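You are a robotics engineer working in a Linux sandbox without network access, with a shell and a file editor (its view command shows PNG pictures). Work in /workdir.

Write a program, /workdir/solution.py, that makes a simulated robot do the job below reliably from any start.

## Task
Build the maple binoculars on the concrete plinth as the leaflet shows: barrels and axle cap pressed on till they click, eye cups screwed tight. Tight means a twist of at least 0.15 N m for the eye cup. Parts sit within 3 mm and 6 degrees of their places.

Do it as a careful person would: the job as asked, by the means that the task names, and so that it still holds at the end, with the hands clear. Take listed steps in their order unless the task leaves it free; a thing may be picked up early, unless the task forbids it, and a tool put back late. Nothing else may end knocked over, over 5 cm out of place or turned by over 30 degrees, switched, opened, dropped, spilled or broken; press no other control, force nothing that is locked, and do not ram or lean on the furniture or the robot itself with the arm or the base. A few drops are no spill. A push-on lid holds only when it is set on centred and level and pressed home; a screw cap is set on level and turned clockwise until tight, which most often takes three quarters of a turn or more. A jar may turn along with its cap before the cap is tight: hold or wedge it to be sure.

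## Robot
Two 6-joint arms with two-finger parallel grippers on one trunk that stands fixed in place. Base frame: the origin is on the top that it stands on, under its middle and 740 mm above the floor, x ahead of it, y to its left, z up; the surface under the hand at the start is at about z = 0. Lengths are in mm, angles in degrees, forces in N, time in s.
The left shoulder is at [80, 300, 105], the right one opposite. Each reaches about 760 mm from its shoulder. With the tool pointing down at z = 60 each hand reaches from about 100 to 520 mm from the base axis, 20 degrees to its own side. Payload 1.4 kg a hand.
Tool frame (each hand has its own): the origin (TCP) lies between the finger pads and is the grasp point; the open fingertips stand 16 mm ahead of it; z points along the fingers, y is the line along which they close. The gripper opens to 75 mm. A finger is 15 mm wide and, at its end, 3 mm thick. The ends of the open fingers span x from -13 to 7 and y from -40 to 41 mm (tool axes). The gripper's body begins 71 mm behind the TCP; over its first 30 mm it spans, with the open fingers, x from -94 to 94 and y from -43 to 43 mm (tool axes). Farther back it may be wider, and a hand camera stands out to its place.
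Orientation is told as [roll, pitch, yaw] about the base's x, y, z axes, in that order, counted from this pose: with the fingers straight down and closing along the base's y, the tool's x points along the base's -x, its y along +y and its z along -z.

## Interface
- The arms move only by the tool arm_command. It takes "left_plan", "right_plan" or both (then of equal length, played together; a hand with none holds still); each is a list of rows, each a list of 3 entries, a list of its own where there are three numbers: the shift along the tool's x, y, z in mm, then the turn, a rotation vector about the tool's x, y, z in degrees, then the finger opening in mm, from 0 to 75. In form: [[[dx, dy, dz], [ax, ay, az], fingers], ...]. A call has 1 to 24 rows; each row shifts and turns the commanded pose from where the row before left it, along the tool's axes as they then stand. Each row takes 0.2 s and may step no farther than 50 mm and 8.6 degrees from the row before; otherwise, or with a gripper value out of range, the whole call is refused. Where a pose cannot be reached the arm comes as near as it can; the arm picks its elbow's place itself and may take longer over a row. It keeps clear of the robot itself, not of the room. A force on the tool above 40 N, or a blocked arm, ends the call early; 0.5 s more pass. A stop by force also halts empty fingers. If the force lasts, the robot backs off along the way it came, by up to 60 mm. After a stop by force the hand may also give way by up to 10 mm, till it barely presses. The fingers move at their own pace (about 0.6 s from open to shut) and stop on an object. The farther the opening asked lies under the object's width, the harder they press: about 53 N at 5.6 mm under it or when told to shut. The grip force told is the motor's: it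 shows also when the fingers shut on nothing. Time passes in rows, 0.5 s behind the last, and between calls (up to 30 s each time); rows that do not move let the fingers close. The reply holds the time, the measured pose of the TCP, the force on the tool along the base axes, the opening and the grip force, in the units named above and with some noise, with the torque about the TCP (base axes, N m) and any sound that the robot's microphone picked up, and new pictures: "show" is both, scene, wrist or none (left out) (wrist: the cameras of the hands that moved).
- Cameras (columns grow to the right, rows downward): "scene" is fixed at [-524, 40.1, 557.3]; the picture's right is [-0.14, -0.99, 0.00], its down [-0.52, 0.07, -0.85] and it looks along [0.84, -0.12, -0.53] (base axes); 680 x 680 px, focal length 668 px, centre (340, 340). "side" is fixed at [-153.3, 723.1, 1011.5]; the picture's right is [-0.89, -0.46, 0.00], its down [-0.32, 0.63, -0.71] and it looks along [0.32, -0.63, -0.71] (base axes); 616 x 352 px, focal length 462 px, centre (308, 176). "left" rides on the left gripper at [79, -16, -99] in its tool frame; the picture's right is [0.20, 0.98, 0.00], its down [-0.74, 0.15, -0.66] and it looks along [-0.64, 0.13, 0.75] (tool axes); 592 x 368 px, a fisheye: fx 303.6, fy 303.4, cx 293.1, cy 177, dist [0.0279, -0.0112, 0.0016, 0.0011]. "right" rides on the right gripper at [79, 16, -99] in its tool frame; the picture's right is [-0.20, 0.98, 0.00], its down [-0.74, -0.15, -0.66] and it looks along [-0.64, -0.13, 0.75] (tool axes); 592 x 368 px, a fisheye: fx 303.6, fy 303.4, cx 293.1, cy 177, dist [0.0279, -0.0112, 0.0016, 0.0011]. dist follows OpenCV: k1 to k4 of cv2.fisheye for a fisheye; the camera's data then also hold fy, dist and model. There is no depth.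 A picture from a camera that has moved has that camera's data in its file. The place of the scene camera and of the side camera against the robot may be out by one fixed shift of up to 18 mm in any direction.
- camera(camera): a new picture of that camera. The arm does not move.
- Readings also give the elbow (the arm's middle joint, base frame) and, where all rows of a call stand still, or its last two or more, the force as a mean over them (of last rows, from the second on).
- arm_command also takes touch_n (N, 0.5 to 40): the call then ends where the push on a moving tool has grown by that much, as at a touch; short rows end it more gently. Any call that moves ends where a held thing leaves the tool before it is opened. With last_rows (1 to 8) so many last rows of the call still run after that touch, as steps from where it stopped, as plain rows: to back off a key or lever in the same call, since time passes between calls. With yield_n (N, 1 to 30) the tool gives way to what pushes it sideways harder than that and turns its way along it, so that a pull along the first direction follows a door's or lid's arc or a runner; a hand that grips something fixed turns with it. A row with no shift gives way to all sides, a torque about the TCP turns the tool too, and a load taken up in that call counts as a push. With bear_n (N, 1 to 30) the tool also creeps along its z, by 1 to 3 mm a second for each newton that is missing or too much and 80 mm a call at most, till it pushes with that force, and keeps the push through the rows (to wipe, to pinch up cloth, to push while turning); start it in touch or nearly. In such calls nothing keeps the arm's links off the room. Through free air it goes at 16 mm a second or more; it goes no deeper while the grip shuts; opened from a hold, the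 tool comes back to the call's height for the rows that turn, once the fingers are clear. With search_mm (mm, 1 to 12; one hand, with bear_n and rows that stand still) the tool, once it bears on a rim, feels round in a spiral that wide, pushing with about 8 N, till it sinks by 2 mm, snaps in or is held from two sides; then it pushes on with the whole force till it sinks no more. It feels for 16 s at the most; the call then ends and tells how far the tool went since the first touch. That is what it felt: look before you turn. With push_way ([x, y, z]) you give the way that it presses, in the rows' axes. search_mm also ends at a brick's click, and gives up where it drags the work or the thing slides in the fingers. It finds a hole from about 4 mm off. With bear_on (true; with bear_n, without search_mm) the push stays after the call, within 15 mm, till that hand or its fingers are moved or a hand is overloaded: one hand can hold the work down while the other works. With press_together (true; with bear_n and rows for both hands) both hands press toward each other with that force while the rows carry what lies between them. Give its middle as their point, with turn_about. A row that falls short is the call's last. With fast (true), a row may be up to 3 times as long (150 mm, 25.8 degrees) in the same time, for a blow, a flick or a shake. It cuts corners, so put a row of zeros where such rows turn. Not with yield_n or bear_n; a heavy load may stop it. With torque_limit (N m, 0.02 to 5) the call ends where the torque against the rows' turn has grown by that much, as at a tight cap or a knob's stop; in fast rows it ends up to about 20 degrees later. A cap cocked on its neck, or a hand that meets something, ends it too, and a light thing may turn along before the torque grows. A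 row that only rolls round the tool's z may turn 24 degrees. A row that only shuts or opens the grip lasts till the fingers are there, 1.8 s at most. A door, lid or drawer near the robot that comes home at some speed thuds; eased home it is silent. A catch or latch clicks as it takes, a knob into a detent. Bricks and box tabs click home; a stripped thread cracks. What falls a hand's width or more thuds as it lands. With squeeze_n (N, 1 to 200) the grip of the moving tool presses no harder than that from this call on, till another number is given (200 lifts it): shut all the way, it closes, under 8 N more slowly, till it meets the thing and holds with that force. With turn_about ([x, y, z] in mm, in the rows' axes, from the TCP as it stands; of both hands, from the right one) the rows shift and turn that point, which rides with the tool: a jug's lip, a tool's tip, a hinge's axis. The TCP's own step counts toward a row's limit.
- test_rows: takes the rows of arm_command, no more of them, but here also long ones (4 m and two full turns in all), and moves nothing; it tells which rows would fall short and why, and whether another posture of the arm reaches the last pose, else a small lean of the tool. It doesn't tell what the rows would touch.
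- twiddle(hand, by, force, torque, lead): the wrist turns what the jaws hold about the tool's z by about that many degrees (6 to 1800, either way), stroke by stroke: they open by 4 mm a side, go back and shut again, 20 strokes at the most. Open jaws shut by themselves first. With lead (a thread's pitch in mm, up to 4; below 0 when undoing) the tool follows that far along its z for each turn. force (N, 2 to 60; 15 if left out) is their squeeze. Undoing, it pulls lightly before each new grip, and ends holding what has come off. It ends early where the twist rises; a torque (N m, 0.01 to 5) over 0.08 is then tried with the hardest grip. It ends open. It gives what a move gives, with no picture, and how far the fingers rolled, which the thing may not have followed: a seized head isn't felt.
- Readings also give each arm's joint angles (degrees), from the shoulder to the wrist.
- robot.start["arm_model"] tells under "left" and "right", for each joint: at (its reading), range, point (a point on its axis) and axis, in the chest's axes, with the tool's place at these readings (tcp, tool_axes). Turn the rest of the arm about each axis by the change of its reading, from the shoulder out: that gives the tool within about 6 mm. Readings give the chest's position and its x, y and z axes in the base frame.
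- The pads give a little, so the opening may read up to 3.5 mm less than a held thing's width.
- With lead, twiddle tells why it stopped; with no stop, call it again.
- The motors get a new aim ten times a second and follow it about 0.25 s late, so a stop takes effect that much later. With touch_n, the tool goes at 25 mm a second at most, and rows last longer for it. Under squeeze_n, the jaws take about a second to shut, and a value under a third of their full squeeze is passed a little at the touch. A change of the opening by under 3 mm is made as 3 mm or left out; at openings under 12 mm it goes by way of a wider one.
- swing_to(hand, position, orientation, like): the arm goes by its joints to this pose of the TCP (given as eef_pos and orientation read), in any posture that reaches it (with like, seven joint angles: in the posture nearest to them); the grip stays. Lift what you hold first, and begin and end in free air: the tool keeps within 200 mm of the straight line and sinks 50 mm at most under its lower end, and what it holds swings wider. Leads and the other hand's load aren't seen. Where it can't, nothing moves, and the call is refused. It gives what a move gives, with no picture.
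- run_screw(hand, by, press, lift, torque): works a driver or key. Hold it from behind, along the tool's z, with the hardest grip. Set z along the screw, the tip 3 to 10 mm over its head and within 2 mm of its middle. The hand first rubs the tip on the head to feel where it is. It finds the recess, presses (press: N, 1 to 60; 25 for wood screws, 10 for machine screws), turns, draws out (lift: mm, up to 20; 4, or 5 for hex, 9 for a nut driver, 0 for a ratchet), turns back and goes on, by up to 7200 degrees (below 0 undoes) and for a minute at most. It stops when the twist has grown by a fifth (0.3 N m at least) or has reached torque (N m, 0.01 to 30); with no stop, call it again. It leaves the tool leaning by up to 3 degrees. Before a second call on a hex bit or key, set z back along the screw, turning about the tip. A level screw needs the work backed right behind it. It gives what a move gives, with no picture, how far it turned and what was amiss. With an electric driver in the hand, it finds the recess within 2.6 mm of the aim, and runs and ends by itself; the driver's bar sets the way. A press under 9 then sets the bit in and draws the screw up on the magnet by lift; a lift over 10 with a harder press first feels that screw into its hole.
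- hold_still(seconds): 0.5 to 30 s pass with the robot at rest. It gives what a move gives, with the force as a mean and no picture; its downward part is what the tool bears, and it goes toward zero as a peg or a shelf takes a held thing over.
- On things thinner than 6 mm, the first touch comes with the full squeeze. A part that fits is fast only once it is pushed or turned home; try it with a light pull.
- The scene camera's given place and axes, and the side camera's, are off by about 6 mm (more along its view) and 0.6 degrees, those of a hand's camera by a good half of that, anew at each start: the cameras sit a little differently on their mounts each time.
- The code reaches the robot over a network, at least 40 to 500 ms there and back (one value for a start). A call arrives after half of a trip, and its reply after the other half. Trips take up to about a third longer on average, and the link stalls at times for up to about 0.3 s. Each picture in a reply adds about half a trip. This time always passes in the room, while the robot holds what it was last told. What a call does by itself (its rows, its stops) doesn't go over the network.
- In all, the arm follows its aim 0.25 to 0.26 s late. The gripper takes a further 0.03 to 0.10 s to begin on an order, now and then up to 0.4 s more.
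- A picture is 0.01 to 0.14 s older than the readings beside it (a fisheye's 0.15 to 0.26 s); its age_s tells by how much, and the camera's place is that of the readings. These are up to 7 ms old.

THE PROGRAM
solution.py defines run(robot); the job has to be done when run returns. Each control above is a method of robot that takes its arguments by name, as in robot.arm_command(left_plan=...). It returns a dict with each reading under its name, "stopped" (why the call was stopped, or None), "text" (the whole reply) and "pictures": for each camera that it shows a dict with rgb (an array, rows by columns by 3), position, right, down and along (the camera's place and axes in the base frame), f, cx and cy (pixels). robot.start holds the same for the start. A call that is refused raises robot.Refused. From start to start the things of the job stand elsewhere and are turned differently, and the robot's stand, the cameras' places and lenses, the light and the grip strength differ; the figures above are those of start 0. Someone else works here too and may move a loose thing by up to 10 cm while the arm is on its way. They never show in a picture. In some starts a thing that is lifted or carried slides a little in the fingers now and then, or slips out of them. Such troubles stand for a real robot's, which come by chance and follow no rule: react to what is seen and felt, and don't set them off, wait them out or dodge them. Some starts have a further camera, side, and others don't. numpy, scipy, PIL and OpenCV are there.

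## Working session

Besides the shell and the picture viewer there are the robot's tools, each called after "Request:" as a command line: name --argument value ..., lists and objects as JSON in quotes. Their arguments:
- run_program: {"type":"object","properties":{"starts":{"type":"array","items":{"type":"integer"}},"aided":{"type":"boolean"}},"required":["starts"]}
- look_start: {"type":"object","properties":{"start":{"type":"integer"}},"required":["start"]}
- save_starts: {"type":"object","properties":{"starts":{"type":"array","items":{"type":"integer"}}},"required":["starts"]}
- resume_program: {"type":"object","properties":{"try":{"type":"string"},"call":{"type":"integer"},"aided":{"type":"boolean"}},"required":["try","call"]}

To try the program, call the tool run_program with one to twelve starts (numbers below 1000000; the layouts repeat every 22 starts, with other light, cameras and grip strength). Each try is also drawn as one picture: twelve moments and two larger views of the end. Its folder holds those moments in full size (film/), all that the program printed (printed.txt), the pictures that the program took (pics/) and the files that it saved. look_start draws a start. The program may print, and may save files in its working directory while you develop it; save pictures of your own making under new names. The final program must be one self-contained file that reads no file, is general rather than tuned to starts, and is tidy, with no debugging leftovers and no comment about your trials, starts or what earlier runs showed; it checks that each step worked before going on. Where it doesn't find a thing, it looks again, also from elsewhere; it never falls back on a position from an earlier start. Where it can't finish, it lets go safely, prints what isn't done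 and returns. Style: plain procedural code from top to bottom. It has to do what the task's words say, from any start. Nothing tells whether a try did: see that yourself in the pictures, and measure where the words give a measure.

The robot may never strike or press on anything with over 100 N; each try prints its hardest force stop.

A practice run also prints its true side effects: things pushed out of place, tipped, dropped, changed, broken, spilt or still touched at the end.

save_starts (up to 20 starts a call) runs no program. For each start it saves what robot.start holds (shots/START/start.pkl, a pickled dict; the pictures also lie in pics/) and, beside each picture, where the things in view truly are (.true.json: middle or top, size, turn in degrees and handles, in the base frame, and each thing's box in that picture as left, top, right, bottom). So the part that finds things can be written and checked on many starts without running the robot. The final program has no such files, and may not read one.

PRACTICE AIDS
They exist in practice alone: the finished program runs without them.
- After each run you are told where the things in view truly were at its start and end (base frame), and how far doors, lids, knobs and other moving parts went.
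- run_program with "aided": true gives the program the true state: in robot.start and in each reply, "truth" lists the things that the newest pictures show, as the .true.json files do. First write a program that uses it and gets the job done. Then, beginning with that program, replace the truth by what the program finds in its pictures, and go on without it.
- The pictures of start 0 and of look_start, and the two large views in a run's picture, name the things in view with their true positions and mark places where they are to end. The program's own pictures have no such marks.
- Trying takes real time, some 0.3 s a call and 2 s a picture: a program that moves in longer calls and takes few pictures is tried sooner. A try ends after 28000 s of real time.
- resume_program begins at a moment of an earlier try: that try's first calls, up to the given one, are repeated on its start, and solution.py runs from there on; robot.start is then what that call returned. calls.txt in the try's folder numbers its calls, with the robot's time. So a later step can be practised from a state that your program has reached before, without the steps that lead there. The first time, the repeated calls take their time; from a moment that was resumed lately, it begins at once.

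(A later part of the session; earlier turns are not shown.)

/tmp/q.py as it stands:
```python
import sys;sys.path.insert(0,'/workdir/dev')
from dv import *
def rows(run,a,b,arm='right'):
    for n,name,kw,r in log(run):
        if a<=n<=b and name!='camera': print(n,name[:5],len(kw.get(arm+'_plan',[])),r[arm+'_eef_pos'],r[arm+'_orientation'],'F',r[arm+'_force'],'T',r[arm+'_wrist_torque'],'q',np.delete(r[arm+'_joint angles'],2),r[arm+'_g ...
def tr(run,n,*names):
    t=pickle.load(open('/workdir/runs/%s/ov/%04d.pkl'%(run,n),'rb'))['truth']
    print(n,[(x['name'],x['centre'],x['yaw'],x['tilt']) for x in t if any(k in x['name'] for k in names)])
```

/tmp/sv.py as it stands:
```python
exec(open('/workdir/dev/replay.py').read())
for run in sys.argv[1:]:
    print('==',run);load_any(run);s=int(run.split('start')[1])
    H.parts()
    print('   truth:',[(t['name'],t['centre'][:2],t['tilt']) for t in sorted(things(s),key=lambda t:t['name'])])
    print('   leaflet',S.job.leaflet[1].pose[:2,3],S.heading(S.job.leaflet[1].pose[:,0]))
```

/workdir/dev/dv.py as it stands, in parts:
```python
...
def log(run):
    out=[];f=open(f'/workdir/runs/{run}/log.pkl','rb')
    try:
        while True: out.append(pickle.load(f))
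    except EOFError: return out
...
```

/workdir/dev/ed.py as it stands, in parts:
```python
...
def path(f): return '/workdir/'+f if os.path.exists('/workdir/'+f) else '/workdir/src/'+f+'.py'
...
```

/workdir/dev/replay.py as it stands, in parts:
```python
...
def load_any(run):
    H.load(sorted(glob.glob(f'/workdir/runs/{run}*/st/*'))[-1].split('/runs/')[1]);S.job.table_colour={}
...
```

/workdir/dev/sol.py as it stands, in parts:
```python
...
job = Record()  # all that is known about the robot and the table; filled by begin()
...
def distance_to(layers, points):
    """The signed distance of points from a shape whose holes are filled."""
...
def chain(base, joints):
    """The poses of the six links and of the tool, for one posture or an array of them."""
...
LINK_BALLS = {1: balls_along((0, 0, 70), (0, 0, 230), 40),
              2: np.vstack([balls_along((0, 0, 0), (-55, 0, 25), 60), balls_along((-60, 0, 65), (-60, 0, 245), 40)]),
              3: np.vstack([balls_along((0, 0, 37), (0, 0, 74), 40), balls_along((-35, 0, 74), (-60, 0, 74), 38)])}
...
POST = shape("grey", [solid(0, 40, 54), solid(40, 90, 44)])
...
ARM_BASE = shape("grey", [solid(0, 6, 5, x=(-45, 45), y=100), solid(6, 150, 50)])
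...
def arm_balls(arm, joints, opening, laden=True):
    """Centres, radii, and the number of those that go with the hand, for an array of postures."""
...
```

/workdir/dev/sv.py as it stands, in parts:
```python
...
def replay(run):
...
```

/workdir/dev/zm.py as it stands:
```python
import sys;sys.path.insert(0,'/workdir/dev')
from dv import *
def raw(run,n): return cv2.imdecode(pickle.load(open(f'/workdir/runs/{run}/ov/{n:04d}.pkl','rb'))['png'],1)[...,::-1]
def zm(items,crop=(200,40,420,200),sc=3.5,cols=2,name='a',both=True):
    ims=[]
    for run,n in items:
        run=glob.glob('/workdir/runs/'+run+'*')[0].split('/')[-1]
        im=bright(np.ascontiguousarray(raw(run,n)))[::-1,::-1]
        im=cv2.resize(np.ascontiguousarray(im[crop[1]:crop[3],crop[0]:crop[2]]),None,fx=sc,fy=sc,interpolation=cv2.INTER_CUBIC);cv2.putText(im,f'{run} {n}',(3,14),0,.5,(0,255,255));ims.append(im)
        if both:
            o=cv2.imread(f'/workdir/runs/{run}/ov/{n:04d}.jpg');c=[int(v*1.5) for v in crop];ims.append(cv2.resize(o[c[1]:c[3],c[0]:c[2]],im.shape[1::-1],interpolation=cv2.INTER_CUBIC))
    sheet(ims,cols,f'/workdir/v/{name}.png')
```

```bash
cd /workdir; cat dev/replay.py dev/sv.py dev/sv1.py; cat /tmp/prof3.py; cat dev/ed.py
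```

```text
exec(open('/tmp/off.py').read())
from dv import *
import types
def restore(f):
    """State just before the look stored in f; gives the view (not absorbed) and the rgb."""
    d=pickle.load(open(f,'rb'));arm=S.job.arms[d['arm']];arm.strain=d['strain'];arm.width=d['width']
    for n,e in d['errors'].items(): S.job.arms[n].error=e.copy();S.job.arms[n].mount=d['mounts'][n]
    S.job.doubt=d['doubt'].astype(float)
    S.job.parts[:]=[types.SimpleNamespace(**{**p,'form':S.SHAPES[p['name']],'holder':p['holder'] and S.job.arms[p['holder']]}) for p in d['parts']]
    rgb=cv2.imdecode(d['png'],1);v=S.new_view(dict(d['pic'],rgb=rgb),d['arm']);arm.read=v.read;S.place_camera(v)
    return v,rgb
def load_any(run):
    H.load(sorted(glob.glob(f'/workdir/runs/{run}*/st/*'))[-1].split('/runs/')[1]);S.job.table_colour={}
def pics(run): return sorted(glob.glob(f'/workdir/runs/{run}*/ov/*.pkl'))
# offline replay of the recorded surveys
exec(open('/workdir/dev/replay.py').read())
import re
TN={'barrel':'maple barrel','lens':'objective lens','bridge':'axle bridge','yoke':'eyepiece yoke','plinth':'concrete plinth'}
def alltruth(run):
    s=int(run.split('start')[1]);th=list(things(s))
    return th
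def check(run,p):
    c=S.apply(p.pose,p.form.middle);th=alltruth(run);t=min(th,key=lambda t:S.norm(c[:2]-t['centre'][:2]));e=S.norm(c[:2]-t['centre'][:2])
    if e>35: return None if p.name in('eye cup','axle cap') else 'nothing there'
    if t['name']!=TN.get(p.name,p.name): return 'is '+t['name']
    if p.name=='prism housing':
        return None
def survey_looks(run):
    out=[];k=None
    for l in open(f'/workdir/runs/{run}/log.txt'):
        m=re.match(r'\[(\d+)\] +(\w+)',l)
        if not m: continue
        if m[2]=='search': k=len(out)
        if m[2]=='look': out.append(int(m[1]))
        if m[2] in('survey','pick','PRINT','move_nearer'): break
    return out[:k],out[k:]
V=os.environ.get('V')
add=S.use_fit
def replay(run):
    load_any(run);first,later=survey_looks(run);files=lambda L:[f'/workdir/runs/{run}/ov/{n:04d}.pkl' for n in L]
    leaf=S.job.leaflet
    for cam in('left','right'): S.colour_map(cv2.imread(f'/workdir/runs/{run}/pics/000_{cam}.png')[...,::-1],cam)
    vl=[restore(f)[0] for f in files(later)];vs=[restore(f)[0] for f in files(first)[::-1]][::-1]
    S.job.surveyed=False;S.job.leaflet=[];S.job.dropped=set()
    ident=S.identify;cur=[0]
    def identify(view,*a,**k):
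        before=list(S.job.parts);ident(view,*a,**k)
        for p in S.job.parts:
            if all(p is not q for q in before) and (V or check(run,p)): print('   view',cur[0],'new',p.name,p.pose[:2,3].round(),check(run,p) or '','share %.2f'%view.seen[p.number].share,'len %.0f'%view.seen[p.number].length,'dist %.0f'%S.norm(view.seen[p.number].pose[:3,3]))
        for q in before:
            if not S.known(q): print('   view',cur[0],'dropped',q.name,check(run,q) or 'RIGHT')
    S.identify=identify
    def see(v,n): cur[0]=n;S.absorb(v);S.discover(v)
    for arm in S.job.arms.values():
        for v,n in zip(vs,first):
            if v.arm is arm: see(v,n)
        for p in list(S.job.parts): S.forget(p)
    if V: print('  -- joint map')
    S.job.doubt*=2
    for v,n in zip(vs+vs,first+first): see(v,n)
    S.job.surveyed=True;S.job.leaflet=leaf;l0=S.lacking();k=0
    for v,n in zip(vl,later):
        if S.lacking(): see(v,n);k+=1
    S.identify=ident
    print(run,'lacking',l0,'-> after',k,'of',len(later),S.lacking(),'BAD:',[(p.name,check(run,p)) for p in S.job.parts if check(run,p)],flush=True)
if __name__=='__main__':
    for run in sys.argv[1:]: replay(run)
# per-arm calibration: agreement for each choice of the first picture
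exec(open('/workdir/dev/sv.py').read().split('V=os')[0])
def arm_views(run):
    load_any(run);first,later=survey_looks(run)
    for cam in('left','right'): S.colour_map(cv2.imread(f'/workdir/runs/{run}/pics/000_{cam}.png')[...,::-1],cam)
    final={n:a.error.copy() for n,a in S.job.arms.items()}
    return [restore(f'/workdir/runs/{run}/ov/{n:04d}.pkl')[0] for n in first[::-1]][::-1],final
for run in sys.argv[1:]:
    vs,final=arm_views(run);S.job.surveyed=False;S.job.leaflet=[];S.job.dropped=set()
    for arm in S.job.arms.values():
        views=[v for v in vs if v.arm is arm];out=[]
        for first in range(min(len(views),3)):
            for p in list(S.job.parts): S.forget(p)
            arm.error=S.ERROR_MEAN.copy();S.set_doubt(arm.slot,S.ERROR_SPREAD)
            for v in (views[first:]+views[:first])*2: S.absorb(v);S.discover(v)
            L=sum(f.length for v in views for f in v.seen.values());q=views[0].read
            e=arm.error.copy();arm.error[S.JITTER]=0;S.place_camera(views[0]);a=views[0].pose;arm.error=final[arm.name].copy();arm.error[S.JITTER]=0;S.place_camera(views[0]);b=views[0].pose
            out.append('%5.0f n%2d tilt %.1f z %4.1f'%(L,len(S.job.parts),S.norm(a[2,:3]-b[2,:3])/S.DEG,a[2,3]-b[2,3]))
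        print(run,arm.name[0],len(views),' | '.join(out),flush=True)
exec(open('/workdir/dev/replay.py').read())
load_any('033_start25')
for name in sys.argv[1:] or ["lens hood","lens","barrel","bridge","prism housing","yoke","focus ring","dioptre ring","axle cap","long eyepiece","short eyepiece","eye cup"]:
    data=pickle.load(open(f'/tmp/held_{name}.pkl','rb'));R=[]
    for run,n,p0,d0 in data:
        v,rgb=restore(f'/workdir/runs/{run}/ov/{n:04d}.pkl');h=S.held_by(v.arm);h.pose=p0
        if h.name!=name: continue
        loose=d0+S.looseness(h,S.SLIP);fit=S.match(v,h,p0,loose)
        if not fit: continue
        I,pull=S.evidence(v,h,fit);g=[pull@d@np.linalg.solve(np.eye(6)+I@d,pull) for d in (d0,loose)]
        step=loose@np.linalg.solve(np.eye(6)+I@loose,pull)
        w=S.world_pose(h);u=S.unit((w-v.pose)[:2,3]);A=np.array([[u[0],u[1],0],[-u[1],u[0],0],[0,0,1]])@v.pose[:3,:3]
        R.append(np.r_[A@step[:3],A@step[3:],fit.share,g[1]-g[0]])
    R=np.array(R);print('%-15s'%name,len(R),'med',np.median(R[:,:7],0),'mad',1.5*np.median(np.abs(R-np.median(R,0)),0)[:6],'gain pct',np.percentile(R[:,7],[50,90,100]).round(),'slid',(R[:,7]>12).sum())
import os
def path(f): return '/workdir/'+f if os.path.exists('/workdir/'+f) else '/workdir/src/'+f+'.py'
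def sub(f,a,b,n=1):
    f=path(f);s=open(f).read();assert a in s,(f,a);open(f,'w').write(s.replace(a,b) if n==0 else s.replace(a,b,n))
def cut(f,a,b,new):
    f=path(f);s=open(f).read();i=s.index(a);j=s.index(b,i+1) if b else len(s);open(f,'w').write(s[:i]+new+s[j:])
```

```bash
cd /workdir; cat /tmp/off.py; cat > /tmp/a.py <<'E'
exec(open('/workdir/dev/replay.py').read())
import glob
load_any('033_start31')
for f in sorted(glob.glob('/workdir/runs/0[1-3]*/log.pkl')):
  run=f.split('/')[-2]
  for n,c,kw,r in log(run):
    t=[l for l in r['text'].split('\n') if 'out of reach' in l and 'body' in l]
    if t and c=='arm_command':
        a=t[0].split()[0];arm=S.job.arms[a];q=np.delete(r[a+'_joint angles'],2)-[0,0,0,0,90,0];q[[0,4,5]]*=-np.sign(arm.base[1,3])
        arm.error[:]=0
        C,R,k=S.arm_balls(arm,q[None],75,False);C=C[0]
        print(run,n,q.round(),r[a+'_eef_pos'],'w',r[a+'_gripper_width'],[ (round((S.distance_to(S.KEEP_OUT,C[:k]-b.base[:3,3])-R[:k]).min(),1),C[(S.distance_to(S.KEEP_OUT,C[:k]-b.base[:3,3])-R[:k]).argmin()].round()) for b in S.job.arms.values()],'post %.1f'%(S.distance_to(S.POST.layers,C[:k])-R[:k]).min(),t[0][-38:])
E
python3 /tmp/a.py | cut -c1-260 | tail -24
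```

```text
import numpy as np,cv2;import sys,os,time;sys.path.insert(0,'/workdir/dev');os.makedirs('/tmp/w',exist_ok=True);os.chdir('/tmp/w')
import sol as S,hooks,types
H=hooks.install(vars(S),types.SimpleNamespace(start={},Refused=KeyError));hooks.out=print;H.out=printTraceback (most recent call last):
  File "/tmp/a.py", line 6, in <module>
    for n,c,kw,r in log(run):
        ^^^^^^^^
ValueError: too many values to unpack (expected 4)
```

```bash
cd /workdir; sed -i "s#runs/0\[1-3\]\*/log.pkl#runs/0[23]*/log.pkl#" /tmp/a.py; python3 /tmp/a.py 2>&1| cut -c1-260 | tail -24
```

```text
028_start1 426 [100. -31. 142.  67.  26.  84.] [69.3, -156.2, 58.0] w 44.5 [(np.float64(-11.5), array([  78., -195.,   51.])), (np.float64(277.4), array([ 89., -96., 140.]))] post 63.8 body; short by 5.0 mm and 0.0 degrees)
028_start1 431 [101. -30. 142.  67.  26.  85.] [67.5, -155.4, 56.2] w 44.5 [(np.float64(-11.5), array([  77., -194.,   49.])), (np.float64(275.2), array([ 87., -94., 138.]))] post 61.4 body; short by 5.0 mm and 0.0 degrees)
028_start18 61 [ 63. -16. 143.  70.  25. -53.] [193.7, -263.8, 66.5] w 74.2 [(np.float64(-1.0), array([ 104., -214.,   82.])), (np.float64(328.7), array([ 132., -160.,  189.]))] post 149.2 ody; short by 11.0 mm and 0.0 degrees)
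028_start18 66 [ 62. -16. 143.  70.  25. -53.] [193.5, -265.0, 67.5] w 74.2 [(np.float64(-0.9), array([ 105., -214.,   83.])), (np.float64(329.5), array([ 133., -160.,  190.]))] post 150.1 body; short by 5.0 mm and 0.0 degrees)
028_start18 71 [ 64. -16. 143.  71.  25. -52.] [190.3, -265.1, 67.1] w 74.2 [(np.float64(-4.0), array([ 101., -214.,   82.])), (np.float64(327.7), array([ 130., -160.,  188.]))] post 147.1 body; short by 5.0 mm and 0.0 degrees)
028_start8 55 [-91. -32. 140.  48. -44. -12.] [165.3, -474.9, 111.3] w 74.0 [(np.float64(40.7), array([  97., -372.,  143.])), (np.float64(538.4), array([  97., -372.,  143.]))] post 322.7 body; short by 5.0 mm and 4.0 degrees)
028_start8 58 [-90. -40. 138.  51. -44. -23.] [163.5, -470.9, 135.8] w 74.0 [(np.float64(44.2), array([  82., -374.,  146.])), (np.float64(539.6), array([  82., -374.,  146.]))] post 321.1 body; short by 7.0 mm and 2.0 degrees)
028_start8 61 [-88. -43. 139.  50. -43. -30.] [162.9, -472.8, 135.1] w 74.0 [(np.float64(36.3), array([  73., -383.,  138.])), (np.float64(547.1), array([  73., -383.,  138.]))] post 326.9 ody; short by 18.0 mm and 3.0 degrees)
028_start9 215 [ 15. -31. 149.  57.  -8. -61.] [186.4, -281.2, 23.2] w 59.1 [(np.float64(20.9), array([ 136., -274.,   71.])), (np.float64(386.2), array([ 158., -215.,  114.]))] post 199.6 body; short by 8.0 mm and 2.0 degrees)
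033_start31 179 [ 13. -34. 142.  68.  -8. -63.] [184.5, -288.5, 62.2] w 58.8 [(np.float64(34.0), array([ 143., -284.,   68.])), (np.float64(399.0), array([ 157., -222.,  152.]))] post 211.5 body; short by 9.0 mm and 0.0 degrees)
033_start37 173 [ 82.  23.  92.  28. -13. -21.] [107.1, 179.8, 80.8] w 58.4 [(np.float64(227.9), array([126.,  57., 108.])), (np.float64(6.8), array([ 68., 176.,  66.]))] post 73.7 body; short by 7.0 mm and 0.0 degrees)
033_start37 178 [87. 21. 94. 26.  7.  8.] [97.1, 176.0, 90.0] w 58.4 [(np.float64(225.0), array([ 54.,  59., 116.])), (np.float64(-2.1), array([ 62., 195.,  79.]))] post 22.7 body; short by 5.0 mm and 0.0 degrees)
```

```bash
cd /workdir; cat > /tmp/a.py <<'E'
exec(open('/workdir/dev/replay.py').read())
load_any('033_start31')
for a,q,w in (('right',[-91,-32,140,48,-44,-12],74),('right',[-90,-40,138,51,-44,-23],74),('right',[-88,-43,139,50,-43,-30],74),('right',[15,-31,149,57,-8,-61],59),('right',[12.7,-34.1,141.6,67.8,-8,-63.4],59),('right',[0,-21,111,87,0,0],75)):
    arm=S.job.arms[a];arm.error[:]=0;q=np.array(q,float)
    C,R,k=S.arm_balls(arm,q[None],75,False);C=C[0]
    d=S.distance_to(S.ARM_BASE.layers,C[:k]-arm.base[:3,3])-R[:k]
    own=S.norm(C[:k,None]-C[None,k:k+len(S.LINK_BALLS[1]):2],axis=-1).min(-1)-R[:k]-45
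    sh=S.chain(arm.base,q)[1][:3,3];e=S.norm(C[:k]-sh,axis=1)-R[:k]
    print(q,'base %.1f'%d.min(),(C[d.argmin()]-arm.base[:3,3]).round(),R[d.argmin()],'own %.1f'%own.min(),'shoulder %.1f'%e.min(),arm.balls[e.argmin(),:4].round())
E
python3 /tmp/a.py; grep -v "stops so far" runs/033_start31/log.txt | grep -B8 -A3 '#179' | cut -c1-200;  grep -v "stops so far" runs/033_start37/log.txt | grep -B4 -A9 '#173' | cut -c1-200
```

```text
[-91. -32. 140.  48. -44. -12.] base 10.0 [ 38. -73. 141.] 22.0 own 33.0 shoulder 52.5 [ 79.  15. -99.  22.]
[-90. -40. 138.  51. -44. -23.] base 6.0 [ 22. -75. 146.] 22.0 own 36.0 shoulder 49.9 [ 79.  15. -99.  22.]
[-88. -43. 139.  50. -43. -30.] base 11.7 [ 14. -83. 139.] 22.0 own 45.6 shoulder 50.3 [ 79.  15. -99.  22.]
[ 15. -31. 149.  57.  -8. -61.] base 14.6 [ 85.  24. 104.] 24.0 own 52.1 shoulder 44.6 [ -8.  42. -80.  24.]
[ 12.7 -34.1 141.6  67.8  -8.  -63.4] base 9.5 [ 82.  17. 142.] 24.0 own 35.8 shoulder 44.6 [ -5.  15. -58.  12.]
[  0. -21. 111.  87.   0.   0.] base 88.5 [134. -39. 154.] 1.4466417910447762 own 25.2 shoulder 129.0 [ 6. -2. 15.  1.]
[171]   engage -> al/ac [-0.34  0.26] over-top -3.6 over-seat 3.7 tilt [1.14 0.28] yaw 0.0 F [-0.9, 1.3, -0.5] w 39.5
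[172]   slide_home -> al/ac [0.79 0.75] over-top -4.7 over-seat 2.6 tilt [-0.1   0.16] yaw 0.0 F [-0.4, -0.3, -0.6] w 39.5 
[175]    look l 18  pli0:90 len5:96 hoo10:69 hoo14:53
[175]   find_on_guides -> 0.96 [-0.79  0.23  0.76  0.  ]
[175] carry_out -> PLACED lens [-0.79  0.23  0.76  0.  ] slant 0.1
[175] carry_out === 3 lens cpu 15 real 378
[175]  pick right lens15 at [ 189. -279.] slant 0 w 41 cost 7.2 tilt 10 q [ 14. -32. 149.  58.  -9. -61.] -> [ 303. -173.   50.] slant 0 q [ 27.   1. 115.  55.  -0.   1.]
[178]   look r 18  pli0:88 hoo10:100 hoo14:77
   !! #179  right hand out of reach, approached as far as the arm can: row 7 (row 7: the arm would meet the robot's body; short by 9.0 mm and 0.0 degrees)
[179] PRINT Trying again: the right arm was stopped on its way.
   #180 swing_to REFUSED it found no way there; nothing moved
[180] PRINT Trying again: it found no way there; nothing moved.
[170] carry_out -> PLACED lens [0.57 0.25 0.65 0.  ] slant 0.5
[170] carry_out === 3 lens cpu 16 real 367
[170]  pick right lens12 at [108. 180.] slant 0 w 41 cost 6.9 tilt 35 q [ 82.  28.  96.  23. -13. -19.] -> [ 289. -152.   51.] slant 0 q [ 21. -13. 130.  44. -30. -54.]
[172]   look r 18  
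   !! #173  right hand out of reach, approached as far as the arm can: row 9 (row 9: the arm would meet the robot's body; short by 7.0 mm and 0.0 degrees)
[173] PRINT Trying again: the right arm was stopped on its way.
[175] carry_out === 3 lens cpu 16 real 377
[175]  pick right lens12 at [108. 180.] slant 0 w 41 cost 10.0 tilt 35 q [86. 27. 98. 21.  6.  9.] -> [ 289. -152.   51.] slant 0 q [ 44. -15. 131.  42.  27.  49.]
[177]   look r 18  bri0:100
   !! #178  right hand out of reach, approached as far as the arm can: row 5 (row 5: the arm would meet the robot's body; short by 5.0 mm and 0.0 degrees)
[178] PRINT Trying again: the right arm was stopped on its way.
[180] carry_out === 3 lens cpu 16 real 384
[180]  pick left lens12 at [108. 180.] slant 0 w 41 cost 11.8 tilt -24 q [-56.  10. 127.  67.   5.  -9.] -> [ 289. -152.   51.] slant 0 q [ -50.   51.   49.   75.   25. -101.]
[184]   look l 18  
```

```bash
cd /workdir; grep -v "stops so far" runs/033_start37/log.txt | awk '/=== 11/{p=1} /=== 12/{p=0} p' | grep -v "settle\|dip" | cut -c1-150 | awk 'NR<16 || /PECK|engage/'; cat > /tmp/a.py <<'E'
exec(open('/tmp/q.py').read())
pics=sorted(int(f[-8:-4]) for f in glob.glob('/workdir/runs/033_start37/ov/*.pkl'))
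for n in [p for p in pics if 498<p<535]: tr('033_start37',n,'dioptre','yoke')
E
python3 /tmp/a.py;  python3 -c "
import sys;sys.path.insert(0,'dev')
from zm import *
import glob
P=sorted(int(f[-8:-4]) for f in glob.glob('/workdir/runs/033_start37/ov/*.pkl'));P=[p for p in P if 498<p<512]
zm([('033_start37',n) for n in P[:4]],crop=(220,190,400,350),sc=2.4,cols=4)"
```

```text
[472] carry_out === 11 dioptre ring cpu 29 real 788
[472]  pick left dioptre ring5 at [343. -80.] slant 0 w 26 cost 7.8 tilt 35 q [-45.  44.  71.  56.  34.  72.] -> [ 277. -136.  154.] slant 0 q [-62.  
[474]   look l 18  bri0:79 bar1:84 bar2:86 yok3:88 hoo13:100 hou14:72 hou15:75 hoo16:80
[476]   look l 18  bar1:80 bar2:77 rin5:91 hoo13:81 hoo16:66 cap17:98
[484]   look l 18  bar1:97 bar2:80 rin5:86 hoo13:72 hoo16:84 cap17:93
[485]  pick -> width 24.8 in hand off plan [ 1.95  0.81 -0.35  0.31  0.51 -0.65]
[485]  put_on dioptre ring
[487]   look l 18 HELD 97% step [ 0.87 -0.08 -0.77 -0.1   1.14  0.08] bri0:77 yok3:88 rin5:97 rin8:65 hou14:86
[489]   look l 18 HELD 93% step [ 0.86 -0.07 -0.72 -0.11  1.33  0.09] bri0:84 yok3:84 rin5:93 rin8:71 hou14:90 hou15:70
[491]   engage dioptre ring
[492]     look l 18 HELD 97% step [ 0.86 -0.05 -0.75 -0.2   1.24  0.15] bri0:90 yok3:73 rin5:97 rin8:78 hou14:90 hou15:68
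[495]     look l 18 HELD 97% step [ 0.82 -0.1  -0.55  0.26  1.48 -0.17] bri0:92 yok3:73 rin5:97 rin8:71 hou14:91 hou15:73
[498]     look l 18 HELD 93% step [ 0.81 -0.08 -0.62  0.14  1.25 -0.09] bri0:77 yok3:80 rin5:93 rin8:79 hou14:89 hou15:86
[501]     look l 18 HELD 91% step [ 0.85 -0.1  -0.62  0.24  1.5  -0.16] bri0:94 yok3:71 rin5:92 rin8:86 hou14:88 hou15:81
[504]     look l 18 HELD 85% step [ 4.46 -0.08 -0.18 -0.85 -4.32  0.53] SLID bri0:87 yok3:70 rin5:86 rin8:78 hou14:90 hou15:81
[515]    line_up -> PECK want [ 0.08 -0.14] got [ 0.02 -0.07] yaw 0.00 0.00
[542]    line_up -> PECK want [1.04 0.05] got [0.9  0.08] yaw 0.00 0.00
[568]    line_up -> PECK want [-0.82  0.03] got [-1.28  0.1 ] yaw 0.00 0.00
[594]    line_up -> PECK want [-0.56  0.19] got [-1.37  0.32] yaw 0.00 0.00
[621]    line_up -> PECK want [-0.41  0.06] got [-1.88  0.21] yaw 0.00 0.00
[648]    line_up -> PECK want [1.79 0.03] got [1.52 0.06] yaw 0.00 0.00
[674]    line_up -> PECK want [-0.06  0.54] got [-0.02  0.56] yaw 0.00 0.00
[700]    line_up -> PECK want [-0.37 -0.57] got [-0.29 -0.6 ] yaw 0.00 0.00
[727]    line_up -> PECK want [ 0.7 -0.6] got [ 0.94 -0.53] yaw 0.00 0.00
[729]   engage -> al/ac [ 1.65 -2.16] over-top -5.9 over-seat 29.7 tilt [-7.49 -0.03] yaw 0.0 F [2.9, -4.8, 3.6] w 24.0
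501 [('eyepiece yoke', [266.0, -115.0, 148.0], 136.0, 0), ('dioptre ring', [288.0, -136.0, 198.0], 58.0, 0)]
504 [('eyepiece yoke', [266.0, -115.0, 148.0], 136.0, 0), ('dioptre ring', [286.0, -132.0, 195.0], 53.0, 5)]
507 [('eyepiece yoke', [266.0, -115.0, 148.0], 136.0, 0), ('dioptre ring', [287.0, -134.0, 200.0], 53.0, 6)]
510 [('eyepiece yoke', [266.0, -115.0, 148.0], 136.0, 0), ('dioptre ring', [286.0, -133.0, 194.0], 53.0, 6)]
513 [('eyepiece yoke', [266.0, -115.0, 148.0], 136.0, 0), ('dioptre ring', [287.0, -134.0, 196.0], 53.0, 6)]
519 [('eyepiece yoke', [266.0, -115.0, 148.0], 136.0, 0), ('dioptre ring', [286.0, -133.0, 199.0], 53.0, 7)]
522 [('eyepiece yoke', [266.0, -115.0, 148.0], 136.0, 0), ('dioptre ring', [288.0, -134.0, 198.0], 53.0, 7)]
525 [('eyepiece yoke', [266.0, -115.0, 148.0], 136.0, 0), ('dioptre ring', [288.0, -135.0, 198.0], 53.0, 7)]
528 [('eyepiece yoke', [266.0, -115.0, 148.0], 136.0, 0), ('dioptre ring', [287.0, -133.0, 194.0], 53.0, 6)]
531 [('eyepiece yoke', [266.0, -115.0, 148.0], 136.0, 0), ('dioptre ring', [288.0, -136.0, 199.0], 53.0, 8)]
534 [('eyepiece yoke', [266.0, -115.0, 148.0], 136.0, 0), ('dioptre ring', [288.0, -135.0, 198.0], 53.0, 7)]
```

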